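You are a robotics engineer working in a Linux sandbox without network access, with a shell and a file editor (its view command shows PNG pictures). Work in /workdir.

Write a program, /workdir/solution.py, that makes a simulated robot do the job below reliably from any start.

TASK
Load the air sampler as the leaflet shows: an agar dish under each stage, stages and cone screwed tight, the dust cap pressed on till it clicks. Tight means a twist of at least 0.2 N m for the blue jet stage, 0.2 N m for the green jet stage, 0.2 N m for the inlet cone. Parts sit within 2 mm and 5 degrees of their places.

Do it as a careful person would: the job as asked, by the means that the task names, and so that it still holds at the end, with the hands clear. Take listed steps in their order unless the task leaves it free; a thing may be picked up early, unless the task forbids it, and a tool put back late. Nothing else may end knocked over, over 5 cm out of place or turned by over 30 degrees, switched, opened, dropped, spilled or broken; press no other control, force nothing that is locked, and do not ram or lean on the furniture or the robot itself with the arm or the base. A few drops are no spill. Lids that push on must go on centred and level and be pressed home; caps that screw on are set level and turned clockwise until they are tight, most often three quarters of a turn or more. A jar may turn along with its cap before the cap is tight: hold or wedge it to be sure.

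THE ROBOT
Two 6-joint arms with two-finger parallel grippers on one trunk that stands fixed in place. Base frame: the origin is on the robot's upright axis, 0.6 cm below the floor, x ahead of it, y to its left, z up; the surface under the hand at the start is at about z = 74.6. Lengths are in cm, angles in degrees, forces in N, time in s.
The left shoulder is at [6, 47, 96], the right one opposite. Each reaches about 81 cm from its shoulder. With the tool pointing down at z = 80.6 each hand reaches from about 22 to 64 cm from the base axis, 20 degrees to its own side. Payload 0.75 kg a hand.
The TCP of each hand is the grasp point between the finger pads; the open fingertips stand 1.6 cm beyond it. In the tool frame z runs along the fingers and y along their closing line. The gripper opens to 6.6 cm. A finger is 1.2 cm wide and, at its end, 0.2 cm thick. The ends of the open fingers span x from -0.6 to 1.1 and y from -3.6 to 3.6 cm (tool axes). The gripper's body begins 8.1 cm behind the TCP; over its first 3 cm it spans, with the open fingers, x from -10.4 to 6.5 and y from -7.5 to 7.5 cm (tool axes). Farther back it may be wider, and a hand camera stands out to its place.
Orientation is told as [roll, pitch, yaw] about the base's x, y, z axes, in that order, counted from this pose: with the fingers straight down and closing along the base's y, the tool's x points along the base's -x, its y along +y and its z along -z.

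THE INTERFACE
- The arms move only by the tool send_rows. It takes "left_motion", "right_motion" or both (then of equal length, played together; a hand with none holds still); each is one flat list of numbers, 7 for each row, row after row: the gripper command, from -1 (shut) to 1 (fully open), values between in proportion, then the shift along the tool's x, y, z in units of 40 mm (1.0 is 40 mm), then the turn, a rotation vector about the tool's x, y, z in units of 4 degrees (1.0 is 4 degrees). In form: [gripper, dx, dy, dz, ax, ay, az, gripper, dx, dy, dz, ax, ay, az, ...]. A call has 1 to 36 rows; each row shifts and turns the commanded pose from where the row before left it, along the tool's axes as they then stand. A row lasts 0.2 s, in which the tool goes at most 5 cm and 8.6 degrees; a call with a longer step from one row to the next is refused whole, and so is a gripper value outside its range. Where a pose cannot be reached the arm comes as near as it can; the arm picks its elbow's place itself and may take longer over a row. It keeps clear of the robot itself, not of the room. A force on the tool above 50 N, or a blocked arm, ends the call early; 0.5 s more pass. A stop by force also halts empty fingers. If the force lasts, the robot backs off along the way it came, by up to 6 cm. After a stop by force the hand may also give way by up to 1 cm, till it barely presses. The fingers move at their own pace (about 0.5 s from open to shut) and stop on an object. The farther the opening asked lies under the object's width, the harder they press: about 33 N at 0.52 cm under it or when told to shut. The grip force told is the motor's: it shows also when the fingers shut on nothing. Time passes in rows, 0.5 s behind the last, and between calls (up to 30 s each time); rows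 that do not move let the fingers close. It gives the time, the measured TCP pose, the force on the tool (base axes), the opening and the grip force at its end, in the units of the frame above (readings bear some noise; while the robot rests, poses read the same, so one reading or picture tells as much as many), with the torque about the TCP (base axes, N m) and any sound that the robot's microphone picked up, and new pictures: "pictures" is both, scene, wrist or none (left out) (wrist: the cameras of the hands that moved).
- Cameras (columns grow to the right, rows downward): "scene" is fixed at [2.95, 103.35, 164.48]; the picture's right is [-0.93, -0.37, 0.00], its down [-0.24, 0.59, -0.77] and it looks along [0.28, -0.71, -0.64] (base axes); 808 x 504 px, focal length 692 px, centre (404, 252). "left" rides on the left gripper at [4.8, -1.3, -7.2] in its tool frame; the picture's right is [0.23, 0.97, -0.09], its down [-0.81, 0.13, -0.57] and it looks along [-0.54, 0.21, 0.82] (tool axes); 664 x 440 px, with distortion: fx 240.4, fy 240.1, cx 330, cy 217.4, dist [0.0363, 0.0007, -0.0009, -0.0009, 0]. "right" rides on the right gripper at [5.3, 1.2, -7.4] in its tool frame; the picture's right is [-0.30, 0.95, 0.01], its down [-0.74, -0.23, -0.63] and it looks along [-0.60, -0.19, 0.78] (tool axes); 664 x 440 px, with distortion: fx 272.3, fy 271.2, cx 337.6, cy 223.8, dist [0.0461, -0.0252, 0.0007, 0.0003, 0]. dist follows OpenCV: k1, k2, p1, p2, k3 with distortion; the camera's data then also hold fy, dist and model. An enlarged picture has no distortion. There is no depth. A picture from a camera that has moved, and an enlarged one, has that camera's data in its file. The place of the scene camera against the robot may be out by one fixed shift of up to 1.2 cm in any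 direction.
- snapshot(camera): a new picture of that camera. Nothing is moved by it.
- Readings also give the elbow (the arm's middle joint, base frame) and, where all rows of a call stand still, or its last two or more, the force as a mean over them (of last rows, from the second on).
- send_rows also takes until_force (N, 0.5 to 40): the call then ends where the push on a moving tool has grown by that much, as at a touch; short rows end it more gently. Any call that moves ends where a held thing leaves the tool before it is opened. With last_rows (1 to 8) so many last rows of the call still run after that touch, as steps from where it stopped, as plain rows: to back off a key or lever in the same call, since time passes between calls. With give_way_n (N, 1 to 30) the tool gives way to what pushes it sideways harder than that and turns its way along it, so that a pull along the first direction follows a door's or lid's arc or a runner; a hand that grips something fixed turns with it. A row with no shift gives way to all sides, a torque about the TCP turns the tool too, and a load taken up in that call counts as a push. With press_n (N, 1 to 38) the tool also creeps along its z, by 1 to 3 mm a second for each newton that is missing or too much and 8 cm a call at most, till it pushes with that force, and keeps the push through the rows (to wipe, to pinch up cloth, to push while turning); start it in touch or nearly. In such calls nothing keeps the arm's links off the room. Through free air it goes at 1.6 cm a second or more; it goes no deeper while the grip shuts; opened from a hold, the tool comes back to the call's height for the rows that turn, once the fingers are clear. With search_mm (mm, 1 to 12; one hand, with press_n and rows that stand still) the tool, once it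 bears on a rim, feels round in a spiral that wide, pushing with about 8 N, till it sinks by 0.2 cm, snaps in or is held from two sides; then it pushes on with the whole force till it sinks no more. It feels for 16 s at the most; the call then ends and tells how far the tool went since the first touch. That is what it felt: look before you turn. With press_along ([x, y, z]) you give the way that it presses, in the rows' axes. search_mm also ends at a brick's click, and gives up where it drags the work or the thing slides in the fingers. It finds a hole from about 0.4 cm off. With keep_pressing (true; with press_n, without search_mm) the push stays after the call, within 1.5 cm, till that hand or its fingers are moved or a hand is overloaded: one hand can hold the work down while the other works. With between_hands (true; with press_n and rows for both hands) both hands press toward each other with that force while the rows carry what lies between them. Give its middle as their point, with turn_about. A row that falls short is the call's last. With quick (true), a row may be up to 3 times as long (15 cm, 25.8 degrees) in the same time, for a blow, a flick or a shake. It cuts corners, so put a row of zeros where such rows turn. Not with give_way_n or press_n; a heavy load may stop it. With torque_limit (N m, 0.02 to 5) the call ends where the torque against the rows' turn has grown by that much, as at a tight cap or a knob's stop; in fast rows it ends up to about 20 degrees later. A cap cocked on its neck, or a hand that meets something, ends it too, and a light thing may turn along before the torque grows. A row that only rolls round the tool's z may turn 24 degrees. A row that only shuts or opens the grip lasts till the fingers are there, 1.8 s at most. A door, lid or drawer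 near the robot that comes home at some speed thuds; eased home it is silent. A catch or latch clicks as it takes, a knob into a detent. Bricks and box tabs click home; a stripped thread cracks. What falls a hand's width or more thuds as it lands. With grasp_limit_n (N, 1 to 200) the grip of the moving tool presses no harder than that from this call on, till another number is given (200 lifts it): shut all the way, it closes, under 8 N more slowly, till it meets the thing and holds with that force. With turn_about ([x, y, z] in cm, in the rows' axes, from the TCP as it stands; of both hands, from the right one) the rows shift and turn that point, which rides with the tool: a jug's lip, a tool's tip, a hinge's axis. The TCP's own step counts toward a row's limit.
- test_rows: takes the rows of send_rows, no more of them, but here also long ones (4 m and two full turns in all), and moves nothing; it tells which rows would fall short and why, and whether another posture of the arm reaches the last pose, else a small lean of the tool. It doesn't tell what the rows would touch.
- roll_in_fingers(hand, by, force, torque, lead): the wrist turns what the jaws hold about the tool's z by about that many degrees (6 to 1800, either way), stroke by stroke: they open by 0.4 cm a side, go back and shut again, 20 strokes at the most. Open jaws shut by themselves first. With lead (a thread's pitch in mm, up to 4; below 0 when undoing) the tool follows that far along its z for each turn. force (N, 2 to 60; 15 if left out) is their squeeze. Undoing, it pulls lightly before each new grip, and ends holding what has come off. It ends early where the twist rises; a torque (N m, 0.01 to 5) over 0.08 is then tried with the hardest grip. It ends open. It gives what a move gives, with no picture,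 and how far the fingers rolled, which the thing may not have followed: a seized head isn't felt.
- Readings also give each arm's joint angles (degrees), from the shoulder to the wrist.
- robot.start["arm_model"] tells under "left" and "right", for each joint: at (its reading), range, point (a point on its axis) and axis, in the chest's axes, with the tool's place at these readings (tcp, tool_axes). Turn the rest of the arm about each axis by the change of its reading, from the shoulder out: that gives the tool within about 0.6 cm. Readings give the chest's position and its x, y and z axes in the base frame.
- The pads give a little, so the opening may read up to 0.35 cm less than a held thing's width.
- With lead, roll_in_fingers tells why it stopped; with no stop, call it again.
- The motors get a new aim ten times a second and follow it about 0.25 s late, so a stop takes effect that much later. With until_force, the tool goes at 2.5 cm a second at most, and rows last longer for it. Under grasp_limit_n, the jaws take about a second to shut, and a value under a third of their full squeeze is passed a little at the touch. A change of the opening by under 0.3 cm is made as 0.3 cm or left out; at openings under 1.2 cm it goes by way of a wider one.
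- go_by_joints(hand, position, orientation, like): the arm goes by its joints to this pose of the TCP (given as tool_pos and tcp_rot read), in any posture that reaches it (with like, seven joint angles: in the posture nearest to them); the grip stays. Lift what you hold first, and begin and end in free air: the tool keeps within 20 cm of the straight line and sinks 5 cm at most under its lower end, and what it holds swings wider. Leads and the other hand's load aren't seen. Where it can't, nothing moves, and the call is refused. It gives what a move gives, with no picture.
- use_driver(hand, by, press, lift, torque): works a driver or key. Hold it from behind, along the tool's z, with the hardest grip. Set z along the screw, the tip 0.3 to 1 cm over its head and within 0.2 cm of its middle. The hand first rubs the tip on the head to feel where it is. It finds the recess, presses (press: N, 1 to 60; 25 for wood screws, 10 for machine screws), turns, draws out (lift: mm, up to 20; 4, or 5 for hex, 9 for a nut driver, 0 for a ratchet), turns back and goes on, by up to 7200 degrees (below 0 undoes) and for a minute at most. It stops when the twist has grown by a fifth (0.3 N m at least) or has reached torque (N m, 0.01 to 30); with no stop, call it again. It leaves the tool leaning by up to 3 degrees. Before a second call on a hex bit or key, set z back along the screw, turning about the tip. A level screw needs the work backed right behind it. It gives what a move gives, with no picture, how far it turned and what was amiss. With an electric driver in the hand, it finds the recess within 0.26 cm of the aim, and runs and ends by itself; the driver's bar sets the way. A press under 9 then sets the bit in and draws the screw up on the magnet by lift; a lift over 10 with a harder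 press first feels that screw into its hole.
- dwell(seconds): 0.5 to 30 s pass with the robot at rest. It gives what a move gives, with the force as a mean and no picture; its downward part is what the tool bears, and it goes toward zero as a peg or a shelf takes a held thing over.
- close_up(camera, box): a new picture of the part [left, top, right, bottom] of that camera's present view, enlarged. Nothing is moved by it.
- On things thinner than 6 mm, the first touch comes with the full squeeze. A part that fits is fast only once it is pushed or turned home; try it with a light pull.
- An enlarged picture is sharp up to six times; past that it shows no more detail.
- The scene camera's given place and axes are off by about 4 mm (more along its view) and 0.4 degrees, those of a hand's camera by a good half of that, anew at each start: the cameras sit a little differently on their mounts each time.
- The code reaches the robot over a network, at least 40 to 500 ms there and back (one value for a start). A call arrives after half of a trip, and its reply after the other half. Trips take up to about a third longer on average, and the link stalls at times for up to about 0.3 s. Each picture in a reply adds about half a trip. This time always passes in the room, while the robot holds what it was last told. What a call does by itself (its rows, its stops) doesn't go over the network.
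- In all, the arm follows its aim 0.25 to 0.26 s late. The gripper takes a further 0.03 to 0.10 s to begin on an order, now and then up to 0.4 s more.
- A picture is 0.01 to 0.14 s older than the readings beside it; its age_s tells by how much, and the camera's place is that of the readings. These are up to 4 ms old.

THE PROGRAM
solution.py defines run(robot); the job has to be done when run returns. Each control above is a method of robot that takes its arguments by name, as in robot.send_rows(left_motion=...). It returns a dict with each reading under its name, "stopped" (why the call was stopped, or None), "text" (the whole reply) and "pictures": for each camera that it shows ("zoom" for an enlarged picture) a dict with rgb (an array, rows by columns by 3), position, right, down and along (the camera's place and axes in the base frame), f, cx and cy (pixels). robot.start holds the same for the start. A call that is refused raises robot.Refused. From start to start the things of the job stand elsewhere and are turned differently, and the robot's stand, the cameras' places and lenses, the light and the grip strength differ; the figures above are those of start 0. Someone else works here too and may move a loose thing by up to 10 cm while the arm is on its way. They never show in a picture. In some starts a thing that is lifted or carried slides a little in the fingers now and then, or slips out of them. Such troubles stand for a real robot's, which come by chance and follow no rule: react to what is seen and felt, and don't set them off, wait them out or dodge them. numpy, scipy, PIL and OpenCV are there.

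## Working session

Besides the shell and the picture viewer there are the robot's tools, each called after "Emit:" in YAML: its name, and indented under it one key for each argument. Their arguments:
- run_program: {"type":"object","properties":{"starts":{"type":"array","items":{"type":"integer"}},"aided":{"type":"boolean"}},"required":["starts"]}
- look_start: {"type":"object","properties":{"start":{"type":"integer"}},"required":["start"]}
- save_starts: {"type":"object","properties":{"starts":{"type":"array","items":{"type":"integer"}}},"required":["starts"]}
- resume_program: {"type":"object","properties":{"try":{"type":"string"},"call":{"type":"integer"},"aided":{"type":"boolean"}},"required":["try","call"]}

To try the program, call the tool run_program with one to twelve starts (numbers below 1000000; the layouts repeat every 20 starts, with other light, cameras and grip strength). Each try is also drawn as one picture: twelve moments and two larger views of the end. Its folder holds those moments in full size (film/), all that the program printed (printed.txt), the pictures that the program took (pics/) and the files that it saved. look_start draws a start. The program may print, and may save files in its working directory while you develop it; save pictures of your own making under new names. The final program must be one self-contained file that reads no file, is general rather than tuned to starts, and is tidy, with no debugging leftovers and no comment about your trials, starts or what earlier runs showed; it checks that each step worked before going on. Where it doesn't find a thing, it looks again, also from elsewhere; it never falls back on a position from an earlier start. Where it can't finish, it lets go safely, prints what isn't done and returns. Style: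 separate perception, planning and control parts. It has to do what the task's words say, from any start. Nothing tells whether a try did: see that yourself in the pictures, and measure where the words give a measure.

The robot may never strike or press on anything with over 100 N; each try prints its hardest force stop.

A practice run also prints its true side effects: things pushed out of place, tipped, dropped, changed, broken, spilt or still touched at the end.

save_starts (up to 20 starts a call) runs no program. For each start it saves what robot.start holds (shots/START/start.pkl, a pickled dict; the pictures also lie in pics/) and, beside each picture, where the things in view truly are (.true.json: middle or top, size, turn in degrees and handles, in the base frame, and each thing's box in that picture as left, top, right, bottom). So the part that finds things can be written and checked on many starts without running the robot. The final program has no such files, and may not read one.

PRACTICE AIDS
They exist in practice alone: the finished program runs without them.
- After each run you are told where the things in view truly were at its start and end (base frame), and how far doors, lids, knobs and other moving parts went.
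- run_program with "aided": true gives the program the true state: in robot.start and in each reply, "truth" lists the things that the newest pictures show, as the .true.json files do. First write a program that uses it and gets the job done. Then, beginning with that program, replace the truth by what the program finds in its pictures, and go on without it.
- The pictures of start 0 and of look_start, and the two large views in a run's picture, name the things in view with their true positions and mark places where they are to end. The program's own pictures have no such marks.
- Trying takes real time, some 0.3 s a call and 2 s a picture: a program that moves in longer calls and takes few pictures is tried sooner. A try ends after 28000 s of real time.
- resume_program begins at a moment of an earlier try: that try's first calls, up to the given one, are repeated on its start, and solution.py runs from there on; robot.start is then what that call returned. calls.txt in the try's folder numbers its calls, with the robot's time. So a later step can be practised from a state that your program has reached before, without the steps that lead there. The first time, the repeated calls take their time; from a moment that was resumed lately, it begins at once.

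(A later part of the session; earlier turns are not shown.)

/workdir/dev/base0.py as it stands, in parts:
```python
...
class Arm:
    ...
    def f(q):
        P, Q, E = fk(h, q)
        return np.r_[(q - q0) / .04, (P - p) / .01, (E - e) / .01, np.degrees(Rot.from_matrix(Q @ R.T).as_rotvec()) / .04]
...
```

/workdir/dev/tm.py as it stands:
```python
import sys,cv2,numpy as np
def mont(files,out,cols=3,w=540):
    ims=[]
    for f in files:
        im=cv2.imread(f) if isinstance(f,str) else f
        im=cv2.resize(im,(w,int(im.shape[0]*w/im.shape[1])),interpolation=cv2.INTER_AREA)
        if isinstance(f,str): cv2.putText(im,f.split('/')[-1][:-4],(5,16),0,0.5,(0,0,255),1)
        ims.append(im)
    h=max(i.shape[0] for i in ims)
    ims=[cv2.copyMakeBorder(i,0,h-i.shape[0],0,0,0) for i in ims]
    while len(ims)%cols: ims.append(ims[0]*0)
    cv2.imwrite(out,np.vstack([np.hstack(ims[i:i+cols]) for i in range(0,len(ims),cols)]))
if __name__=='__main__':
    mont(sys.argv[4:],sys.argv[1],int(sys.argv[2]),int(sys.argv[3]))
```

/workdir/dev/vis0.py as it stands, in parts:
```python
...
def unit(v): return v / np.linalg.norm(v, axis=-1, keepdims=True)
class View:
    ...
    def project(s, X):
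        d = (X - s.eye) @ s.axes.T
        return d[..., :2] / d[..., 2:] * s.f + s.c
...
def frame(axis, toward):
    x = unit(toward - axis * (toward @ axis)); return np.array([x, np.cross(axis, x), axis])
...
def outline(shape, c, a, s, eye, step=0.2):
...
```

View /workdir/view/a.png

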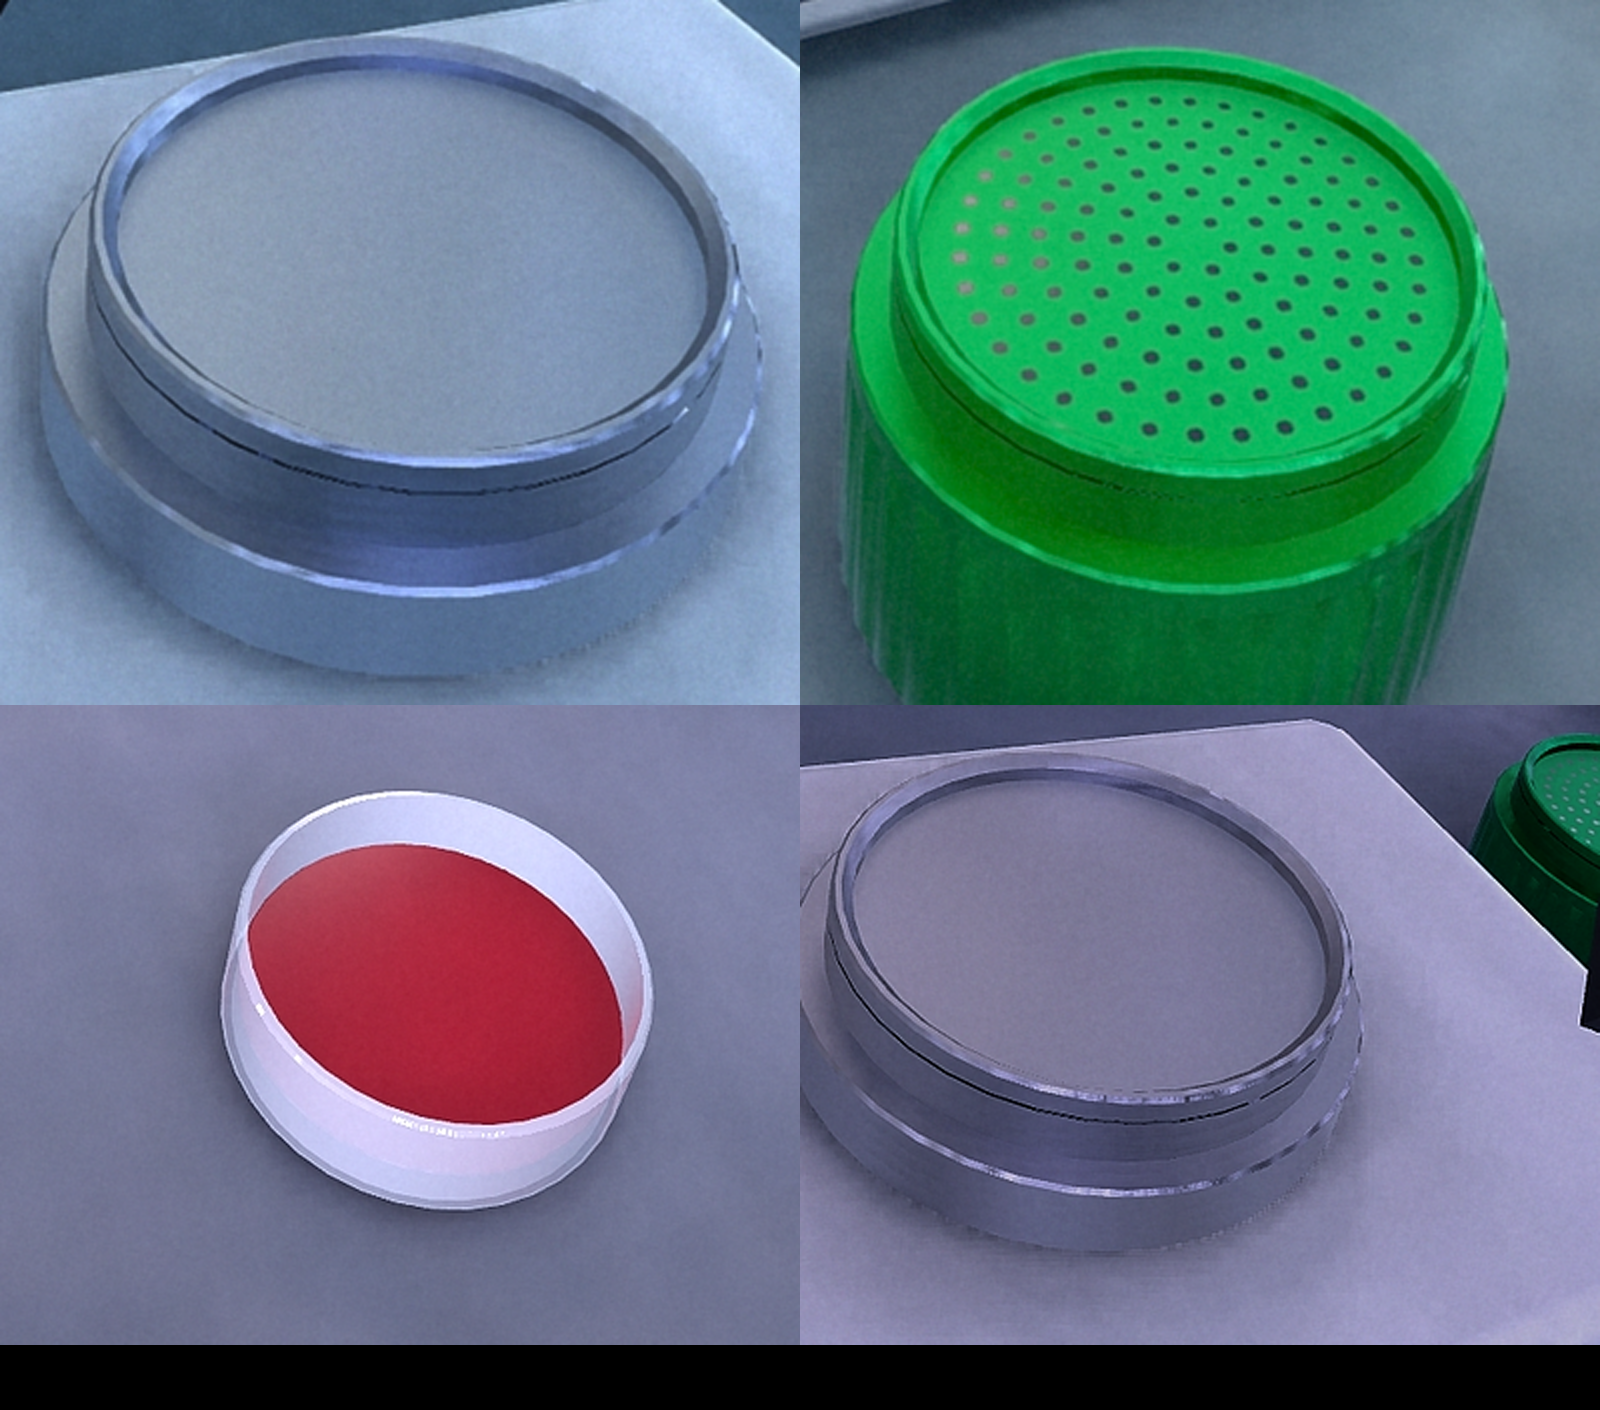

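```bash
cd /workdir; cat >> dev/vis0.py <<'EOF'
def neck(top, ro=2.78, ri=2.6, d=.2, h=.75):
    return dict(rings=[(ro, top), (ri, top), (ri, top - d), (ro, top - d), (ro, top - h), (3.15, top - h), (3.15, 0)],
                walls=[(3.15, 3.15, 0, top - h), (ro, ro, top - h, top)],
                solid=[(0, 3.15, 3.15, 0, top - h), (0, ro, ro, 0, top - d), (ri, ro, ro, 0, top)])
SHAPES = dict(stage=neck(3.5), sampler=neck(1.45),
    dish=dict(rings=[(2.5, 1.3), (2.4, 1.3), (2.4, .5), (2.5, 0)], walls=[(2.5, 2.5, 0, 1.3)], solid=[(0, 2.5, 2.5, 0, .5), (2.3, 2.5, 2.5, 0, 1.3)]),
    cone=dict(rings=[(1.1, 5.4), (.8, 5.4), (1.1, 4.3), (1.4, 4.3), (3.15, 2.5), (3.15, 0)], walls=[(3.15, 3.15, 0, 2.5), (3.15, 1.4, 2.5, 4.3), (1.1, 1.1, 4.3, 5.4)],
              solid=[(0, 3.15, 3.15, 0, 2.55), (0, 3.15, 1.4, 2.5, 4.3), (0, 1.1, 1.1, 0, 5.4)]),
    cap=dict(rings=[(1.5, 1.5), (1.5, 0)], walls=[(1.5, 1.5, 0, 1.5)], solid=[(0, 1.5, 1.5, 0, 1.5)]))
NB = 12
class Edges:
    def __init__(s, view, blur=1.0):
        im = cv2.GaussianBlur(np.sqrt(view.rgb.astype(np.float32) + 12) * 16, (0, 0), blur)
        s.im = im
        gx, gy = cv2.Sobel(im, -1, 1, 0), cv2.Sobel(im, -1, 0, 1)
        xx, yy, xy = (gx * gx).sum(2), (gy * gy).sum(2), (gx * gy).sum(2)
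        ang = .5 * np.arctan2(2 * xy, xx - yy)
        mag = np.sqrt(.5 * (xx + yy + np.hypot(xx - yy, 2 * xy)))
        s.noise = np.percentile(mag, 40)
        dx, dy = (8 * mag * np.cos(ang)).astype(np.int16), (8 * mag * np.sin(ang)).astype(np.int16)
        s.edge = cv2.Canny(dx, dy, 8 * 2 * s.noise, 8 * 3.5 * s.noise, L2gradient=True) > 0
        b = ang / np.pi * NB
        s.dist = np.array([cv2.distanceTransform((~(s.edge & (np.abs((b - k + NB / 2) % NB - NB / 2) < 1.2))).astype(np.uint8), cv2.DIST_L2, 3) for k in range(NB)])
def linear(view, shape, c, a, s, step=.2):
    X, T, K = outline(shape, c, a, s, view.eye, step)
    uv = view.project(X); t = unit(view.project(X + .01 * T) - uv); n = np.c_[-t[:, 1], t[:, 0]]
    mid = X.mean(0); look = unit(mid - view.eye); F = frame(look, a); G = frame(a, look)
    D = [np.broadcast_to(d, X.shape) for d in F] + [np.radians(1) * np.cross(w, X - mid) for w in G[:2]]
    J = np.stack([(view.project(X + .01 * d) - uv) / .01 for d in D], -1)
    def moved(d):
        R = Rot.from_rotvec(np.radians(d[3:] @ G[:2])).as_matrix()
        return mid + R @ (c - mid) + d[:3] @ F, R @ a
    return uv, n, J, K, moved, X
def fit(view, E, shape, c, a, s, spread=(1.5, 1.5, 1., 4, 4), seed=0):
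    rng = np.random.default_rng(seed); H, W = E.edge.shape
    k = view.f[0] / ((c - view.eye) @ view.axes[2])
    C = np.diag(np.array(spread, float) ** 2)
    for tol, N in ((.25, 4000), (.18, 2000), (.12, 1500), (.08, 1000), (.06, 1000), (.05, 600), (.04, 600), (.04, 600)):
        uv, n, J, K, moved, X = linear(view, shape, c, a, s, .3)
        b = np.round(np.arctan2(n[:, 1], n[:, 0]) / np.pi * NB).astype(int) % NB
        D = rng.multivariate_normal(np.zeros(5), C, N); D[0] = 0
        u = np.clip(uv[:, 0] + D @ J[:, 0].T + .5, 0, W - 1).astype(int); v = np.clip(uv[:, 1] + D @ J[:, 1].T + .5, 0, H - 1).astype(int)
        sc = (1 / (1 + (E.dist[b, v, u] / (tol * k)) ** 2)).mean(1)
        o = np.argsort(-sc)[:25]; d = D[o] - D[o[0]]
        C = d.T @ d / len(o) * .8 + np.diag([.01, .01, .02, .15, .15]) ** 2
        c, a = moved(D[o[0]])
    return polish(view, E, shape, c, a, s)
def offsets(E, uv, n, reach):
    t = np.arange(-reach - 1, reach + 1.01, .5, dtype=np.float32)
    P = (uv[:, None] + n[:, None] * t[None, :, None]).astype(np.float32)
    S = cv2.remap(E.im, P[..., 0], P[..., 1], cv2.INTER_CUBIC, borderMode=cv2.BORDER_REPLICATE)
    g = np.linalg.norm(S[:, 2:] - S[:, :-2], axis=2) * 8; t = t[2:-2]
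    lo, m, hi = g[:, :-2], g[:, 1:-1], g[:, 2:]
    q = np.where((m >= lo) & (m > hi) & (m > 2 * E.noise), np.sqrt(m) * np.exp(-(t / reach) ** 2), 0)
    j = q.argmax(1); i = np.arange(len(j))
    return t[j] + .25 * (hi - lo)[i, j] / np.maximum((2 * m - lo - hi)[i, j], 1e-6), q[i, j] > 0, m[i, j] / E.noise
def polish(view, E, shape, c, a, s):
    k = view.f[0] / ((c - view.eye) @ view.axes[2])
    for tol in (.06, .05, .04, .03, .03):
        uv, n, J, K, moved, X = linear(view, shape, c, a, s, .1)
        off, ok, m = offsets(E, uv, n, max(2.5, round(2 * tol * k)))
        off = np.where(ok, off, 0)
        A = np.einsum('ni,nij->nj', n, J); d = np.zeros(5)
        for _ in range(4):
            w = ok * np.minimum(m / 6, 1) / (1 + ((off - A @ d) / (tol * k)) ** 2) ** 2
            d = np.linalg.solve(A.T @ (A * w[:, None]) + 1e-3 * np.eye(5), A.T @ (w * off))
        c, a = moved(d)
    return c, a, np.mean(ok & (np.abs(off - A @ d) < max(.04 * k, 1.)))
def draw(view, shape, c, a, s, im=None):
    im = cv2.resize(view.rgb[:, :, ::-1], None, fx=2, fy=2, interpolation=cv2.INTER_CUBIC) if im is None else im
    for u in view.project(outline(shape, c, a, s, view.eye, .25)[0]): cv2.circle(im, tuple(((u * 2 + .5) * 16).astype(int).tolist()), 20, (255, 0, 255), -1, cv2.LINE_AA, 4)
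    return im
EOF
cat > dev/prof.py <<'EOF'
import sys; sys.path.insert(0,'dev')
exec(open('dev/base0.py').read()); exec(open('dev/vis0.py').read())
from tm import mont
ims=[];out=[]
for st in (4,6,12,14,16):
    L=pickle.load(open(f'runs/005_start{st}/log.pkl','rb'))
    s=np.mean([l[1]['size'][0]/6.3 for l in L if l[0]=='scene' and 'stage' in l[1]['name']])
    for kind,t,p,r in L:
        if kind not in('scene','hand'): continue
        nm=t['name'].split()[-1]; v=View(p); t0=time.time(); E=Edges(v)
        c=np.r_[t['centre'][:2],t['foot_top_z'][0]+(5.1*s if nm=='sampler' else 0)]
        c2,a,q=fit(v,E,SHAPES[nm],c,np.array([0,0,1.]),s,(1,1,2,.3,.3) if kind=='scene' else (1.2,1.2,.7,3,3))
        print(st,kind,t['name'],c2-c,np.degrees(a[:2]),'%.2f %.1fs'%(q,time.time()-t0))
        out.append((st,kind,nm,p,c2,a,s,q,c))
        if st==6: ims.append(draw(v,SHAPES[nm],c2,a,s))
pickle.dump(out,open('dev/prof.pkl','wb'))
mont([ims[i] for i in (1,3,5,6,7,9,12,13,15)],'view/a.png',3,540)
EOF
python3 dev/prof.py
```

```text
4 scene red agar dish [ 1.98 10.56 -3.57] [-0.98 -0.42] 0.59 0.2s
4 scene brown agar dish [ 0.45  0.98 -0.62] [0.89 0.59] 0.93 0.2s
4 scene yellow agar dish [-0.01 -0.54 -2.09] [ 0.64 -2.94] 0.58 0.2s
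4 scene blue jet stage [-2.39 -3.77  2.31] [ 0.23 -0.48] 0.57 0.2s
4 scene green jet stage [ 0.39  1.69 -1.13] [ 0.49 -0.63] 0.94 0.2s
4 scene inlet cone [ 0.58  0.76 -0.18] [0.41 0.35] 0.88 0.2s
4 scene orange dust cap [ 0.92  2.18 -0.97] [ 0.46 -1.1 ] 0.98 0.1s
4 scene sampler [ 6.82  0.21 -7.89] [-3.15 -2.54] 0.42 0.2s
4 hand red agar dish [-0.01 -0.11 -0.87] [-0.53 -2.86] 0.90 0.1s
4 hand brown agar dish [ 0.28 -0.08 -0.19] [ 0.47 -1.08] 0.92 0.1s
4 hand yellow agar dish [ 0.04 -0.32 -0.88] [ 0.19 -2.67] 0.88 0.1s
4 hand blue jet stage [ 0.3   0.24 -0.18] [ 0.95 -1.2 ] 0.64 0.2s
4 hand green jet stage [ 0.27  0.3  -0.34] [ 0.34 -1.32] 0.82 0.2s
4 hand inlet cone [ 0.27  0.19 -0.  ] [ 0.58 -1.13] 0.74 0.2s
4 hand orange dust cap [ 0.24  0.54 -0.11] [ 0.12 -2.05] 0.94 0.1s
4 hand sampler [-0.58 -0.65  0.47] [ 2.75 -0.6 ] 0.87 0.2s
6 scene red agar dish [ 5.   -5.04 -6.39] [-4.79  4.33] 0.51 0.2s
6 scene brown agar dish [ 0.66 -0.03 -0.07] [ 0.53 -0.65] 0.92 0.2s
6 scene yellow agar dish [ 1.6  -1.09 -1.48] [-0.1   1.21] 0.79 0.2s
6 scene blue jet stage [ 0.34 -0.13 -0.2 ] [ 0.26 -0.76] 0.91 0.2s
6 scene green jet stage [ 0.35 -0.07 -0.22] [ 0.37 -0.57] 0.93 0.2s
6 scene inlet cone [ 4.   -0.54 -5.66] [0.29 0.11] 0.46 0.2s
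6 scene orange dust cap [ 0.47 -0.64 -0.3 ] [-0.16  1.05] 0.99 0.1s
6 scene sampler [-33.02  64.77  48.19] [-22.52  28.69] 0.04 0.2s
6 hand red agar dish [-0.13  0.32 -0.72] [ 2.49 -0.48] 0.77 0.1s
6 hand brown agar dish [-0.08  0.2  -0.69] [2.6  0.26] 0.90 0.1s
6 hand yellow agar dish [-0.09  0.34 -0.72] [2.53 0.16] 0.86 0.1s
6 hand blue jet stage [ 0.18  0.84 -0.89] [ 1.71 -1.4 ] 0.81 0.2s
6 hand green jet stage [ 0.25  0.66 -0.97] [ 0.99 -0.49] 0.77 0.2s
6 hand inlet cone [-0.33  0.36  0.27] [ 0.38 -0.8 ] 0.74 0.1s
6 hand orange dust cap [-0.41  0.32  0.21] [ 0.09 -1.26] 0.99 0.1s
6 hand sampler [-0.96  1.42  0.11] [ 2.33 -0.61] 0.83 0.2s
12 scene brown agar dish [ 0.18 -0.93  0.87] [ 0.14 -0.3 ] 0.96 0.2s
12 scene yellow agar dish [ 0.11 -0.98  0.99] [-0.04 -0.22] 0.91 0.2s
12 scene red agar dish [ 0.18 -0.8   0.95] [ 0.01 -0.31] 0.97 0.2s
12 scene blue jet stage [ 0.09 -0.58  1.15] [-0.18 -0.41] 0.92 0.2s
12 scene green jet stage [-0.01 -0.34  1.41] [-0.14 -0.43] 0.92 0.2s
12 scene inlet cone [-0.14 -0.45  1.5 ] [ 0.39 -0.38] 0.86 0.2s
12 scene orange dust cap [ 0.05 -1.21  1.03] [-0.08  1.52] 1.00 0.2s
12 scene sampler [-0.4   2.14  2.  ] [-0.07 -0.32] 0.91 0.2s
12 hand brown agar dish [-0.2   0.58  0.01] [ 1.26 -0.46] 0.94 0.1s
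12 hand yellow agar dish [-0.34  0.44  0.01] [ 1.41 -0.21] 0.92 0.1s
12 hand red agar dish [-0.53  0.5   1.01] [ 0.63 -1.85] 0.91 0.1s
12 hand blue jet stage [-0.3   0.35  0.8 ] [-0.69 -1.91] 0.85 0.2s
12 hand green jet stage [-0.05  0.06  0.81] [-1.61 -1.22] 0.81 0.2s
12 hand inlet cone [-0.3   0.37  1.08] [-2.18 -3.79] 0.75 0.2s
12 hand orange dust cap [-0.11  0.24  0.9 ] [-2.46 -1.78] 0.98 0.1s
12 hand sampler [-0.07  3.46  1.38] [-3.89 -3.52] 0.58 0.2s
14 scene red agar dish [ 1.02  2.63 -0.88] [2.7  0.81] 0.54 0.2s
14 scene yellow agar dish [1.14 0.13 1.31] [-0.01  0.06] 0.87 0.2s
14 scene brown agar dish [1.63 1.16 0.22] [-2.2  -0.61] 0.68 0.2s
14 scene blue jet stage [1.03 0.29 1.16] [-0.19 -0.01] 0.88 0.2s
14 scene green jet stage [0.87 0.06 1.07] [-0.23  0.21] 0.91 0.2s
14 scene inlet cone [ 6.72  3.64 -4.51] [1.95 1.23] 0.44 0.2s
14 scene orange dust cap [ 9.44  0.83 -3.07] [-0.96 -1.67] 0.67 0.2s
14 scene sampler [-6.37 -3.43 -2.26] [-1.7   2.99] 0.42 0.2s
14 hand red agar dish [ 0.29 -0.01 -0.15] [1.66 1.37] 0.92 0.1s
14 hand yellow agar dish [ 0.27  0.33 -0.01] [-0.69  2.58] 0.80 0.1s
14 hand brown agar dish [ 0.26 -0.12 -0.16] [1.85 1.41] 0.92 0.1s
14 hand blue jet stage [ 0.07  0.57 -0.17] [-1.89  1.17] 0.79 0.2s
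14 hand green jet stage [ 0.06  0.47 -0.09] [-1.65  1.5 ] 0.84 0.2s
14 hand orange dust cap [ 0.26 -0.09 -0.16] [0.25 2.47] 0.98 0.1s
14 hand sampler [-1.55 -1.48  0.09] [-6.64 -2.36] 0.60 0.2s
16 scene red agar dish [-0.77  0.72  1.41] [ 1.19 -3.3 ] 0.57 0.2s
16 scene yellow agar dish [-0.18 -1.55 -0.09] [ 0.31 -0.15] 0.86 0.2s
16 scene brown agar dish [-0.06 -1.56 -0.1 ] [ 0.56 -0.23] 0.95 0.2s
16 scene blue jet stage [-0.6  -1.83  0.4 ] [ 0.35 -0.31] 0.89 0.2s
16 scene green jet stage [-0.48 -1.86  0.18] [ 0.17 -0.26] 0.84 0.2s
16 scene inlet cone [-0.58 -1.25  0.63] [0.06 0.05] 0.89 0.2s
16 scene orange dust cap [-0.16 -1.97 -0.2 ] [0.3  1.49] 1.00 0.1s
16 scene sampler [-0.26  0.6   0.99] [ 0.27 -0.23] 0.87 0.2s
16 hand red agar dish [-0.16 -0.33  0.08] [-1.9  -1.37] 0.88 0.1s
16 hand yellow agar dish [-0.05 -0.16  0.08] [-1.6  -2.26] 0.88 0.1s
16 hand brown agar dish [-0.06 -0.08  0.1 ] [-1.05 -2.79] 0.91 0.1s
16 hand blue jet stage [ 0.12 -0.69 -0.67] [ 1.74 -2.41] 0.81 0.2s
16 hand green jet stage [ 0.31 -0.83 -0.69] [ 2.34 -1.88] 0.78 0.2s
16 hand inlet cone [ 0.42 -1.05 -0.44] [ 2.86 -0.52] 0.81 0.2s
16 hand orange dust cap [ 0.02 -0.29  0.05] [-3.15 -1.07] 0.99 0.1s
16 hand sampler [0.02 1.86 0.93] [-2.42 -1.65] 0.86 0.2s
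```

View /workdir/view/a.png

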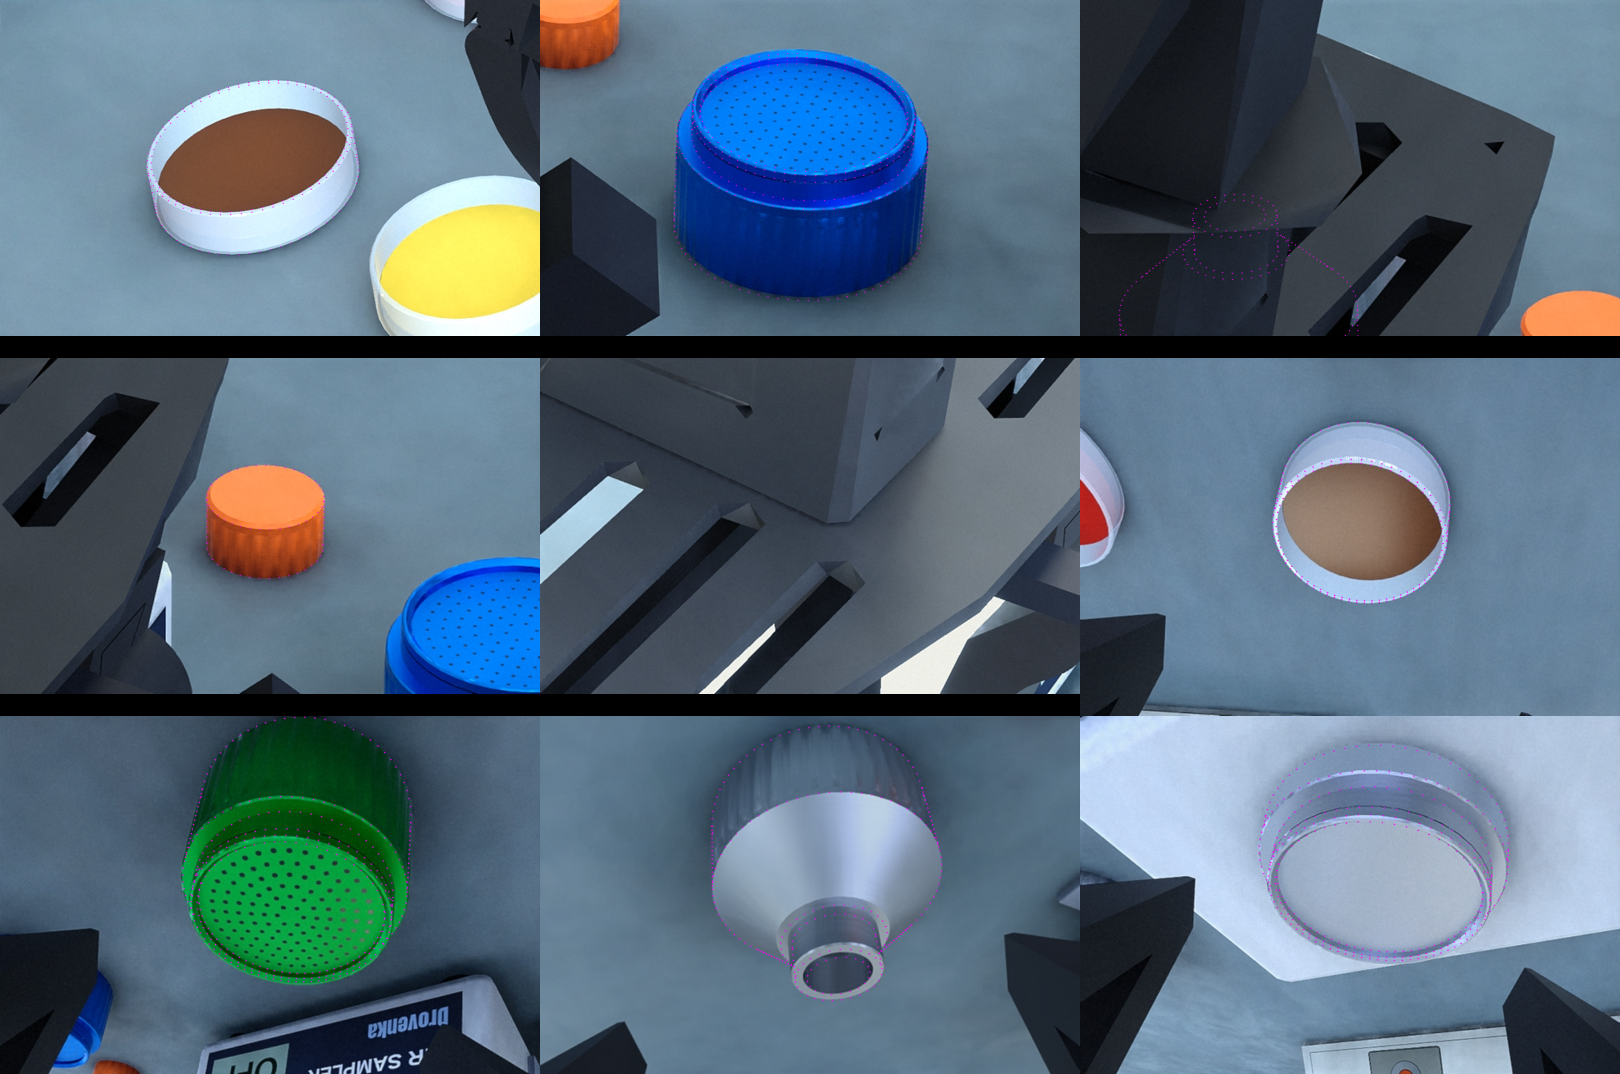

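```bash
cd /workdir; cat > dev/prof2.py <<'EOF'
import sys; sys.path.insert(0,'dev')
exec(open('dev/base0.py').read()); exec(open('dev/vis0.py').read())
from scipy.optimize import least_squares
np.set_printoptions(precision=3)
O=[list(o) for o in pickle.load(open('dev/prof.pkl','rb')) if o[7]>.72]
for nm,sh in SHAPES.items():
    S=[o for o in O if o[2]==nm]; V=[View(o[3]) for o in S]; Es=[Edges(v) for v in V]
    for E in Es: E.dist=None
    nr,nw=len(sh['rings']),len(sh['walls'])
    sh['solid']=[(ri+.03 if ri else 0,r0-.04,r1-.04,z0,z1-.03) for ri,r0,r1,z0,z1 in sh['solid']]
    for it,tol in enumerate((.1,.08,.06,.05,.04,.03,.03,.03)):
        n_=2*nr+2*nw; Hh=np.eye(n_)*30; g=np.zeros(n_); res={}
        Hh[2*nr,2*nr]+=1e9; Hh[2*nr+1,2*nr+1]+=1e9; Hh[2*nr-1,2*nr-1]+=1e9
        for o,v,E in zip(S,V,Es):
            c,a,q=polish(v,E,sh,o[4],o[5],o[6]); o[4],o[5],o[7]=c,a,q; s=o[6]
            k=v.f[0]/((c-v.eye)@v.axes[2])
            uv,n,J,K,moved,X=linear(v,sh,c,a,s,.1)
            off,ok,m=offsets(E,uv,n,max(2.5,round(2*tol*k))); off=np.where(ok,off,0)
            A=np.einsum('ni,nij->nj',n,J); zz=(X-c)@a; rad=unit(X-c-np.outer(zz,a))
            dr=((v.project(X+.01*s*rad)-uv)*n).sum(1)/.01; dz=((v.project(X+.01*s*a)-uv)*n).sum(1)/.01
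            B=np.zeros((len(K),n_))
            for j in range(nr): B[K==j,2*j]=dr[K==j]; B[K==j,2*j+1]=dz[K==j]
            for j,(r0,r1,z0,z1) in enumerate(sh['walls']):
                i=K==100+j; t=(zz[i]/s-z0)/(z1-z0)*(r0!=r1); B[i,2*nr+2*j]=dr[i]*(1-t); B[i,2*nr+2*j+1]=dr[i]*t
            w=np.sqrt(ok*np.minimum(m/6,1)/(1+(off/(tol*k))**2)**2)
            A*=w[:,None];B*=w[:,None];y=off*w; Pi=np.linalg.pinv(A); B-=A@(Pi@B); y-=A@(Pi@y)
            Hh+=B.T@B; g+=B.T@y
            for j in set(K): res.setdefault(j,[]).append((np.mean((ok&(abs(off)<.03*k))[K==j]),np.median(m[K==j]*ok[K==j]),(K==j).sum()))
        d=np.linalg.solve(Hh,g)
        sh['rings']=[(r+d[2*j],z+d[2*j+1]) for j,(r,z) in enumerate(sh['rings'])]
        sh['walls']=[(r0+d[2*nr+2*j],r1+d[2*nr+2*j+(r0!=r1)],z0,z1) for j,(r0,r1,z0,z1) in enumerate(sh['walls'])]
    print(nm,len(S),np.mean([o[7] for o in S]))
    for j in range(nr): print('  ring',np.array(sh['rings'][j]),np.mean(res.get(j,[0]),0))
    for j in range(nw): print('  wall',np.array(sh['walls'][j]),np.mean(res.get(100+j,[0]),0))
for st in (4,6,12,14,16):
    S=[o for o in O if o[0]==st and o[1]=='scene' and o[2]!='sampler']; v=View(S[0][3]); names=['stage','dish','cone','cap']
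    def f(x):
        R=Rot.from_rotvec(x[:3]).as_matrix()
        return np.r_[np.concatenate([R@(o[4]-v.eye)*x[6+names.index(o[2])]+v.eye+x[3:6]-o[8] for o in S]),x[3:6]*.05,(x[6:]-1)*.01]
    r=least_squares(f,np.r_[np.zeros(6),np.ones(4)]);x=r.x
    print(st,len(S),np.degrees(x[:3]),x[3:6],'s',x[6]*S[0][6],x[7:]/x[6],np.abs(r.fun).max())
    print('   tilt',*[(o[2][:3],np.degrees((Rot.from_rotvec(x[:3]).apply(o[5]))[:2]).round(1).tolist()) for o in S])
    for o in O:
        if o[0]==st and o[1]=='scene' and o[2]=='sampler': print('   sampler', (Rot.from_rotvec(x[:3]).apply(o[4]-v.eye)*x[6]+v.eye+x[3:6]), S[0][8][2])
pickle.dump(O,open('dev/prof2.pkl','wb'))
EOF
python3 dev/prof2.py
```

```text
stage 18 0.9439380549626792
  ring [2.795 3.436] [  0.906  53.132 175.   ]
  ring [2.58  3.347] [  0.939  47.185 137.5  ]
  ring [2.592 3.172] 0.0
  ring [2.76  3.194] [ 0.862 23.262 91.667]
  ring [2.803 2.689] [ 0.944 14.763 95.222]
  ring [3.151 2.639] [  0.935  51.843 131.111]
  ring [3.142 0.   ] [  0.843  32.471 101.444]
  wall [3.15 3.15 0.   2.75] [ 0.875 44.461 82.   ]
  wall [2.801 2.801 2.75  3.5  ] [ 0.944 31.167 22.   ]
sampler 5 0.8952490203302574
  ring [2.799 1.568] [  0.759  27.303 175.   ]
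  ring [2.623 1.448] [  0.89   32.488 164.   ]
  ring [2.63  1.258] [  0.902  24.527 101.   ]
  ring [2.799 1.293] [  0.742  36.77  130.   ]
  ring [2.862 0.829] [  0.832  13.043 100.4  ]
  ring [3.16  0.782] [  0.869  25.736 137.8  ]
  ring [ 3.218 -0.   ] [  0.775   8.308 109.   ]
  wall [3.15 3.15 0.   0.7 ] [ 0.78  19.522 20.   ]
  wall [2.851 2.851 0.7   1.45 ] [ 0.891 26.684 22.   ]
dish 24 0.8581604991070041
  ring [2.451 1.341] [  0.783  61.021 153.   ]
  ring [2.45  1.342] [  0.783  61.092 153.   ]
  ring [2.512 0.573] [ 0.639 10.89  85.   ]
  ring [ 2.501 -0.   ] [ 0.944 64.009 83.25 ]
  wall [2.5 2.5 0.  1.3] [ 0.978 59.626 38.   ]
cone 7 0.8650889924733223
  ring [1.026 5.487] [ 0.54  39.254 64.   ]
  ring [0.889 5.367] [ 1.    92.457 55.   ]
  ring [1.218 4.348] [ 0.659 14.29  49.857]
  ring [1.403 4.389] [ 0.533 14.205 63.857]
  ring [3.148 2.562] [  0.963  43.026 168.   ]
  ring [ 3.143 -0.   ] [  0.874  14.431 100.286]
  wall [3.15 3.15 0.   2.5 ] [ 0.828 14.521 74.   ]
  wall [3.221 1.331 2.5   4.3  ] [ 0.834 18.652 59.667]
  wall [1.197 1.197 4.3   5.4  ] [ 0.862 49.527 32.   ]
cap 9 0.9772295321637429
  ring [1.506 1.49 ] [ 0.986 58.454 94.   ]
  ring [1.489 0.   ] [ 0.922 49.007 52.889]
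  wall [1.5 1.5 0.  1.5] [ 0.975 53.813 44.   ]
4 4 [-0.025 -0.332  0.775] [ 0.013 -0.953 -0.231] s 0.9448311257021885 [1.003 1.002 0.994] 0.047642266659792876
   tilt ('dis', [0.7, 1.1]) ('sta', [-0.1, -0.3]) ('con', [0.0, 0.1]) ('cap', [0.2, -0.6])
6 5 [ 0.257  1.985 -0.437] [ 2.5   -0.556  0.872] s 1.0736745717501754 [0.984 1.005 0.995] 0.5855088917919602
   tilt ('dis', [2.8, -0.9]) ('dis', [1.0, -1.1]) ('sta', [1.9, -0.2]) ('sta', [2.0, -0.2]) ('cap', [1.9, 0.4])
12 7 [ 0.021 -0.204  0.237] [-0.589  0.483 -1.371] s 0.9956895728033988 [1.003 1.006 1.002] 0.34721812183013157
   tilt ('dis', [-0.4, -0.8]) ('dis', [-0.3, -0.5]) ('dis', [-0.5, -0.6]) ('sta', [-0.4, 0.5]) ('sta', [-0.3, -1.3]) ('con', [-0.5, 0.5]) ('cap', [-0.3, 1.2])
   sampler [ 45.571 -13.029  77.992] 73.0
14 3 [-0.491  0.628  0.113] [-0.086  0.471 -0.632] s 1.0305961621183495 [0.999 1.001 1.001] 0.031609926649907624
   tilt ('dis', [0.7, 0.5]) ('sta', [-0.1, -0.1]) ('sta', [-0.1, -0.1])
16 6 [-0.01  -0.644  0.281] [-0.311  0.377 -1.588] s 1.0128996836184596 [1.004 1.006 0.999] 0.405827178184488
   tilt ('dis', [-0.0, -0.3]) ('dis', [0.2, -0.4]) ('sta', [-0.2, -1.0]) ('sta', [-0.7, 0.7]) ('con', [-0.6, 0.5]) ('cap', [-0.3, 1.0])
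   sampler [48.673  3.676 79.106] 74.1
```

```bash
cd /workdir; cat > dev/prof3.py <<'EOF'
import sys; sys.path.insert(0,'dev')
exec(open('dev/base0.py').read()); exec(open('dev/vis0.py').read())
O=pickle.load(open('dev/prof2.pkl','rb'))
tiles=[]
for nm,r0,z0 in (('stage',2.3,2.55),('sampler',2.3,.65),('dish',1.9,.45),('cone',.6,4.7),('cone',.8,3.9),('cap',.9,.9)):
    rr,zz=np.meshgrid(r0+np.arange(110)*.01,z0+np.arange(110)[::-1]*.01)
    acc=np.zeros(rr.shape)
    for o in O:
        if o[2]!=nm: continue
        v=View(o[3]);E=Edges(v,.7);c,a,s=o[4:7];F=frame(a,v.eye-c)
        gx,gy=cv2.Sobel(E.im,-1,1,0),cv2.Sobel(E.im,-1,0,1); M=cv2.GaussianBlur(E.edge.astype(np.float32),(0,0),.6)
        for t in np.linspace(-np.pi,np.pi,90,endpoint=False):
            X=c+s*(rr[...,None]*(np.cos(t)*F[0]+np.sin(t)*F[1])+zz[...,None]*a); u=v.project(X).astype(np.float32)
            acc+=cv2.remap(M,u[...,0],u[...,1],cv2.INTER_LINEAR)
    im=cv2.applyColorMap(cv2.resize((acc/acc.max()*255).astype(np.uint8),None,fx=4,fy=4),cv2.COLORMAP_INFERNO)
    for k in range(0,110,10):
        cv2.putText(im,'%.1f'%(r0+k*.01),(k*4,432),0,.35,(255,255,255)); cv2.line(im,(k*4+2,435),(k*4+2,440),(255,255,255))
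        cv2.putText(im,'%.2f'%(z0+k*.01),(0,438-k*4+3),0,.35,(255,255,255))
    cv2.putText(im,nm,(200,15),0,.5,(255,255,255)); tiles.append(im)
    pk=(acc==ndimage.maximum_filter(acc,7))&(acc>.5*acc.max())
    print(nm,[(round(float(a),2),round(float(b),2),round(float(c/acc.max()),2)) for a,b,c in zip(rr[pk],zz[pk],acc[pk])])
cv2.imwrite('view/a.png',np.vstack([np.hstack(tiles[:3]),np.hstack(tiles[3:])]))
EOF
python3 dev/prof3.py
```

```text
stage [(2.7, 3.5, 0.82), (2.79, 3.43, 0.99), (2.57, 3.36, 1.0), (2.87, 3.35, 0.64), (2.57, 3.18, 0.85), (2.8, 3.17, 0.76), (2.5, 3.1, 0.51), (2.68, 3.09, 0.74), (2.81, 2.99, 0.54), (2.63, 2.97, 0.54), (3.12, 2.7, 0.69), (2.8, 2.69, 0.74), (3.15, 2.64, 0.82)]
sampler [(2.82, 1.66, 0.7), (2.74, 1.61, 0.93), (2.8, 1.58, 0.86), (2.92, 1.46, 0.81), (2.62, 1.45, 1.0), (2.86, 1.38, 0.7), (2.54, 1.33, 0.72), (2.81, 1.3, 0.81), (2.62, 1.27, 0.85), (2.53, 1.22, 0.61), (2.7, 1.19, 0.78), (2.57, 1.18, 0.59), (2.67, 1.1, 0.63), (2.85, 1.08, 0.52), (3.19, 0.86, 0.82), (2.86, 0.83, 0.69), (3.17, 0.82, 0.82), (3.21, 0.78, 0.73)]
dish [(2.45, 1.34, 1.0), (2.39, 1.28, 0.96), (2.5, 1.2, 0.94), (2.13, 0.7, 0.51), (2.37, 0.45, 0.92)]
cone [(0.89, 5.37, 1.0), (1.16, 5.37, 0.73), (1.2, 5.33, 0.84)]
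cone [(1.2, 4.76, 0.5), (1.21, 4.54, 0.51), (1.19, 4.19, 0.81), (1.5, 4.17, 1.0), (0.91, 4.15, 0.54), (0.95, 4.11, 0.54), (1.03, 4.04, 0.6), (1.1, 3.99, 0.52), (0.95, 3.97, 0.55)]
cap [(1.4, 1.59, 0.81), (1.5, 1.49, 1.0)]
```

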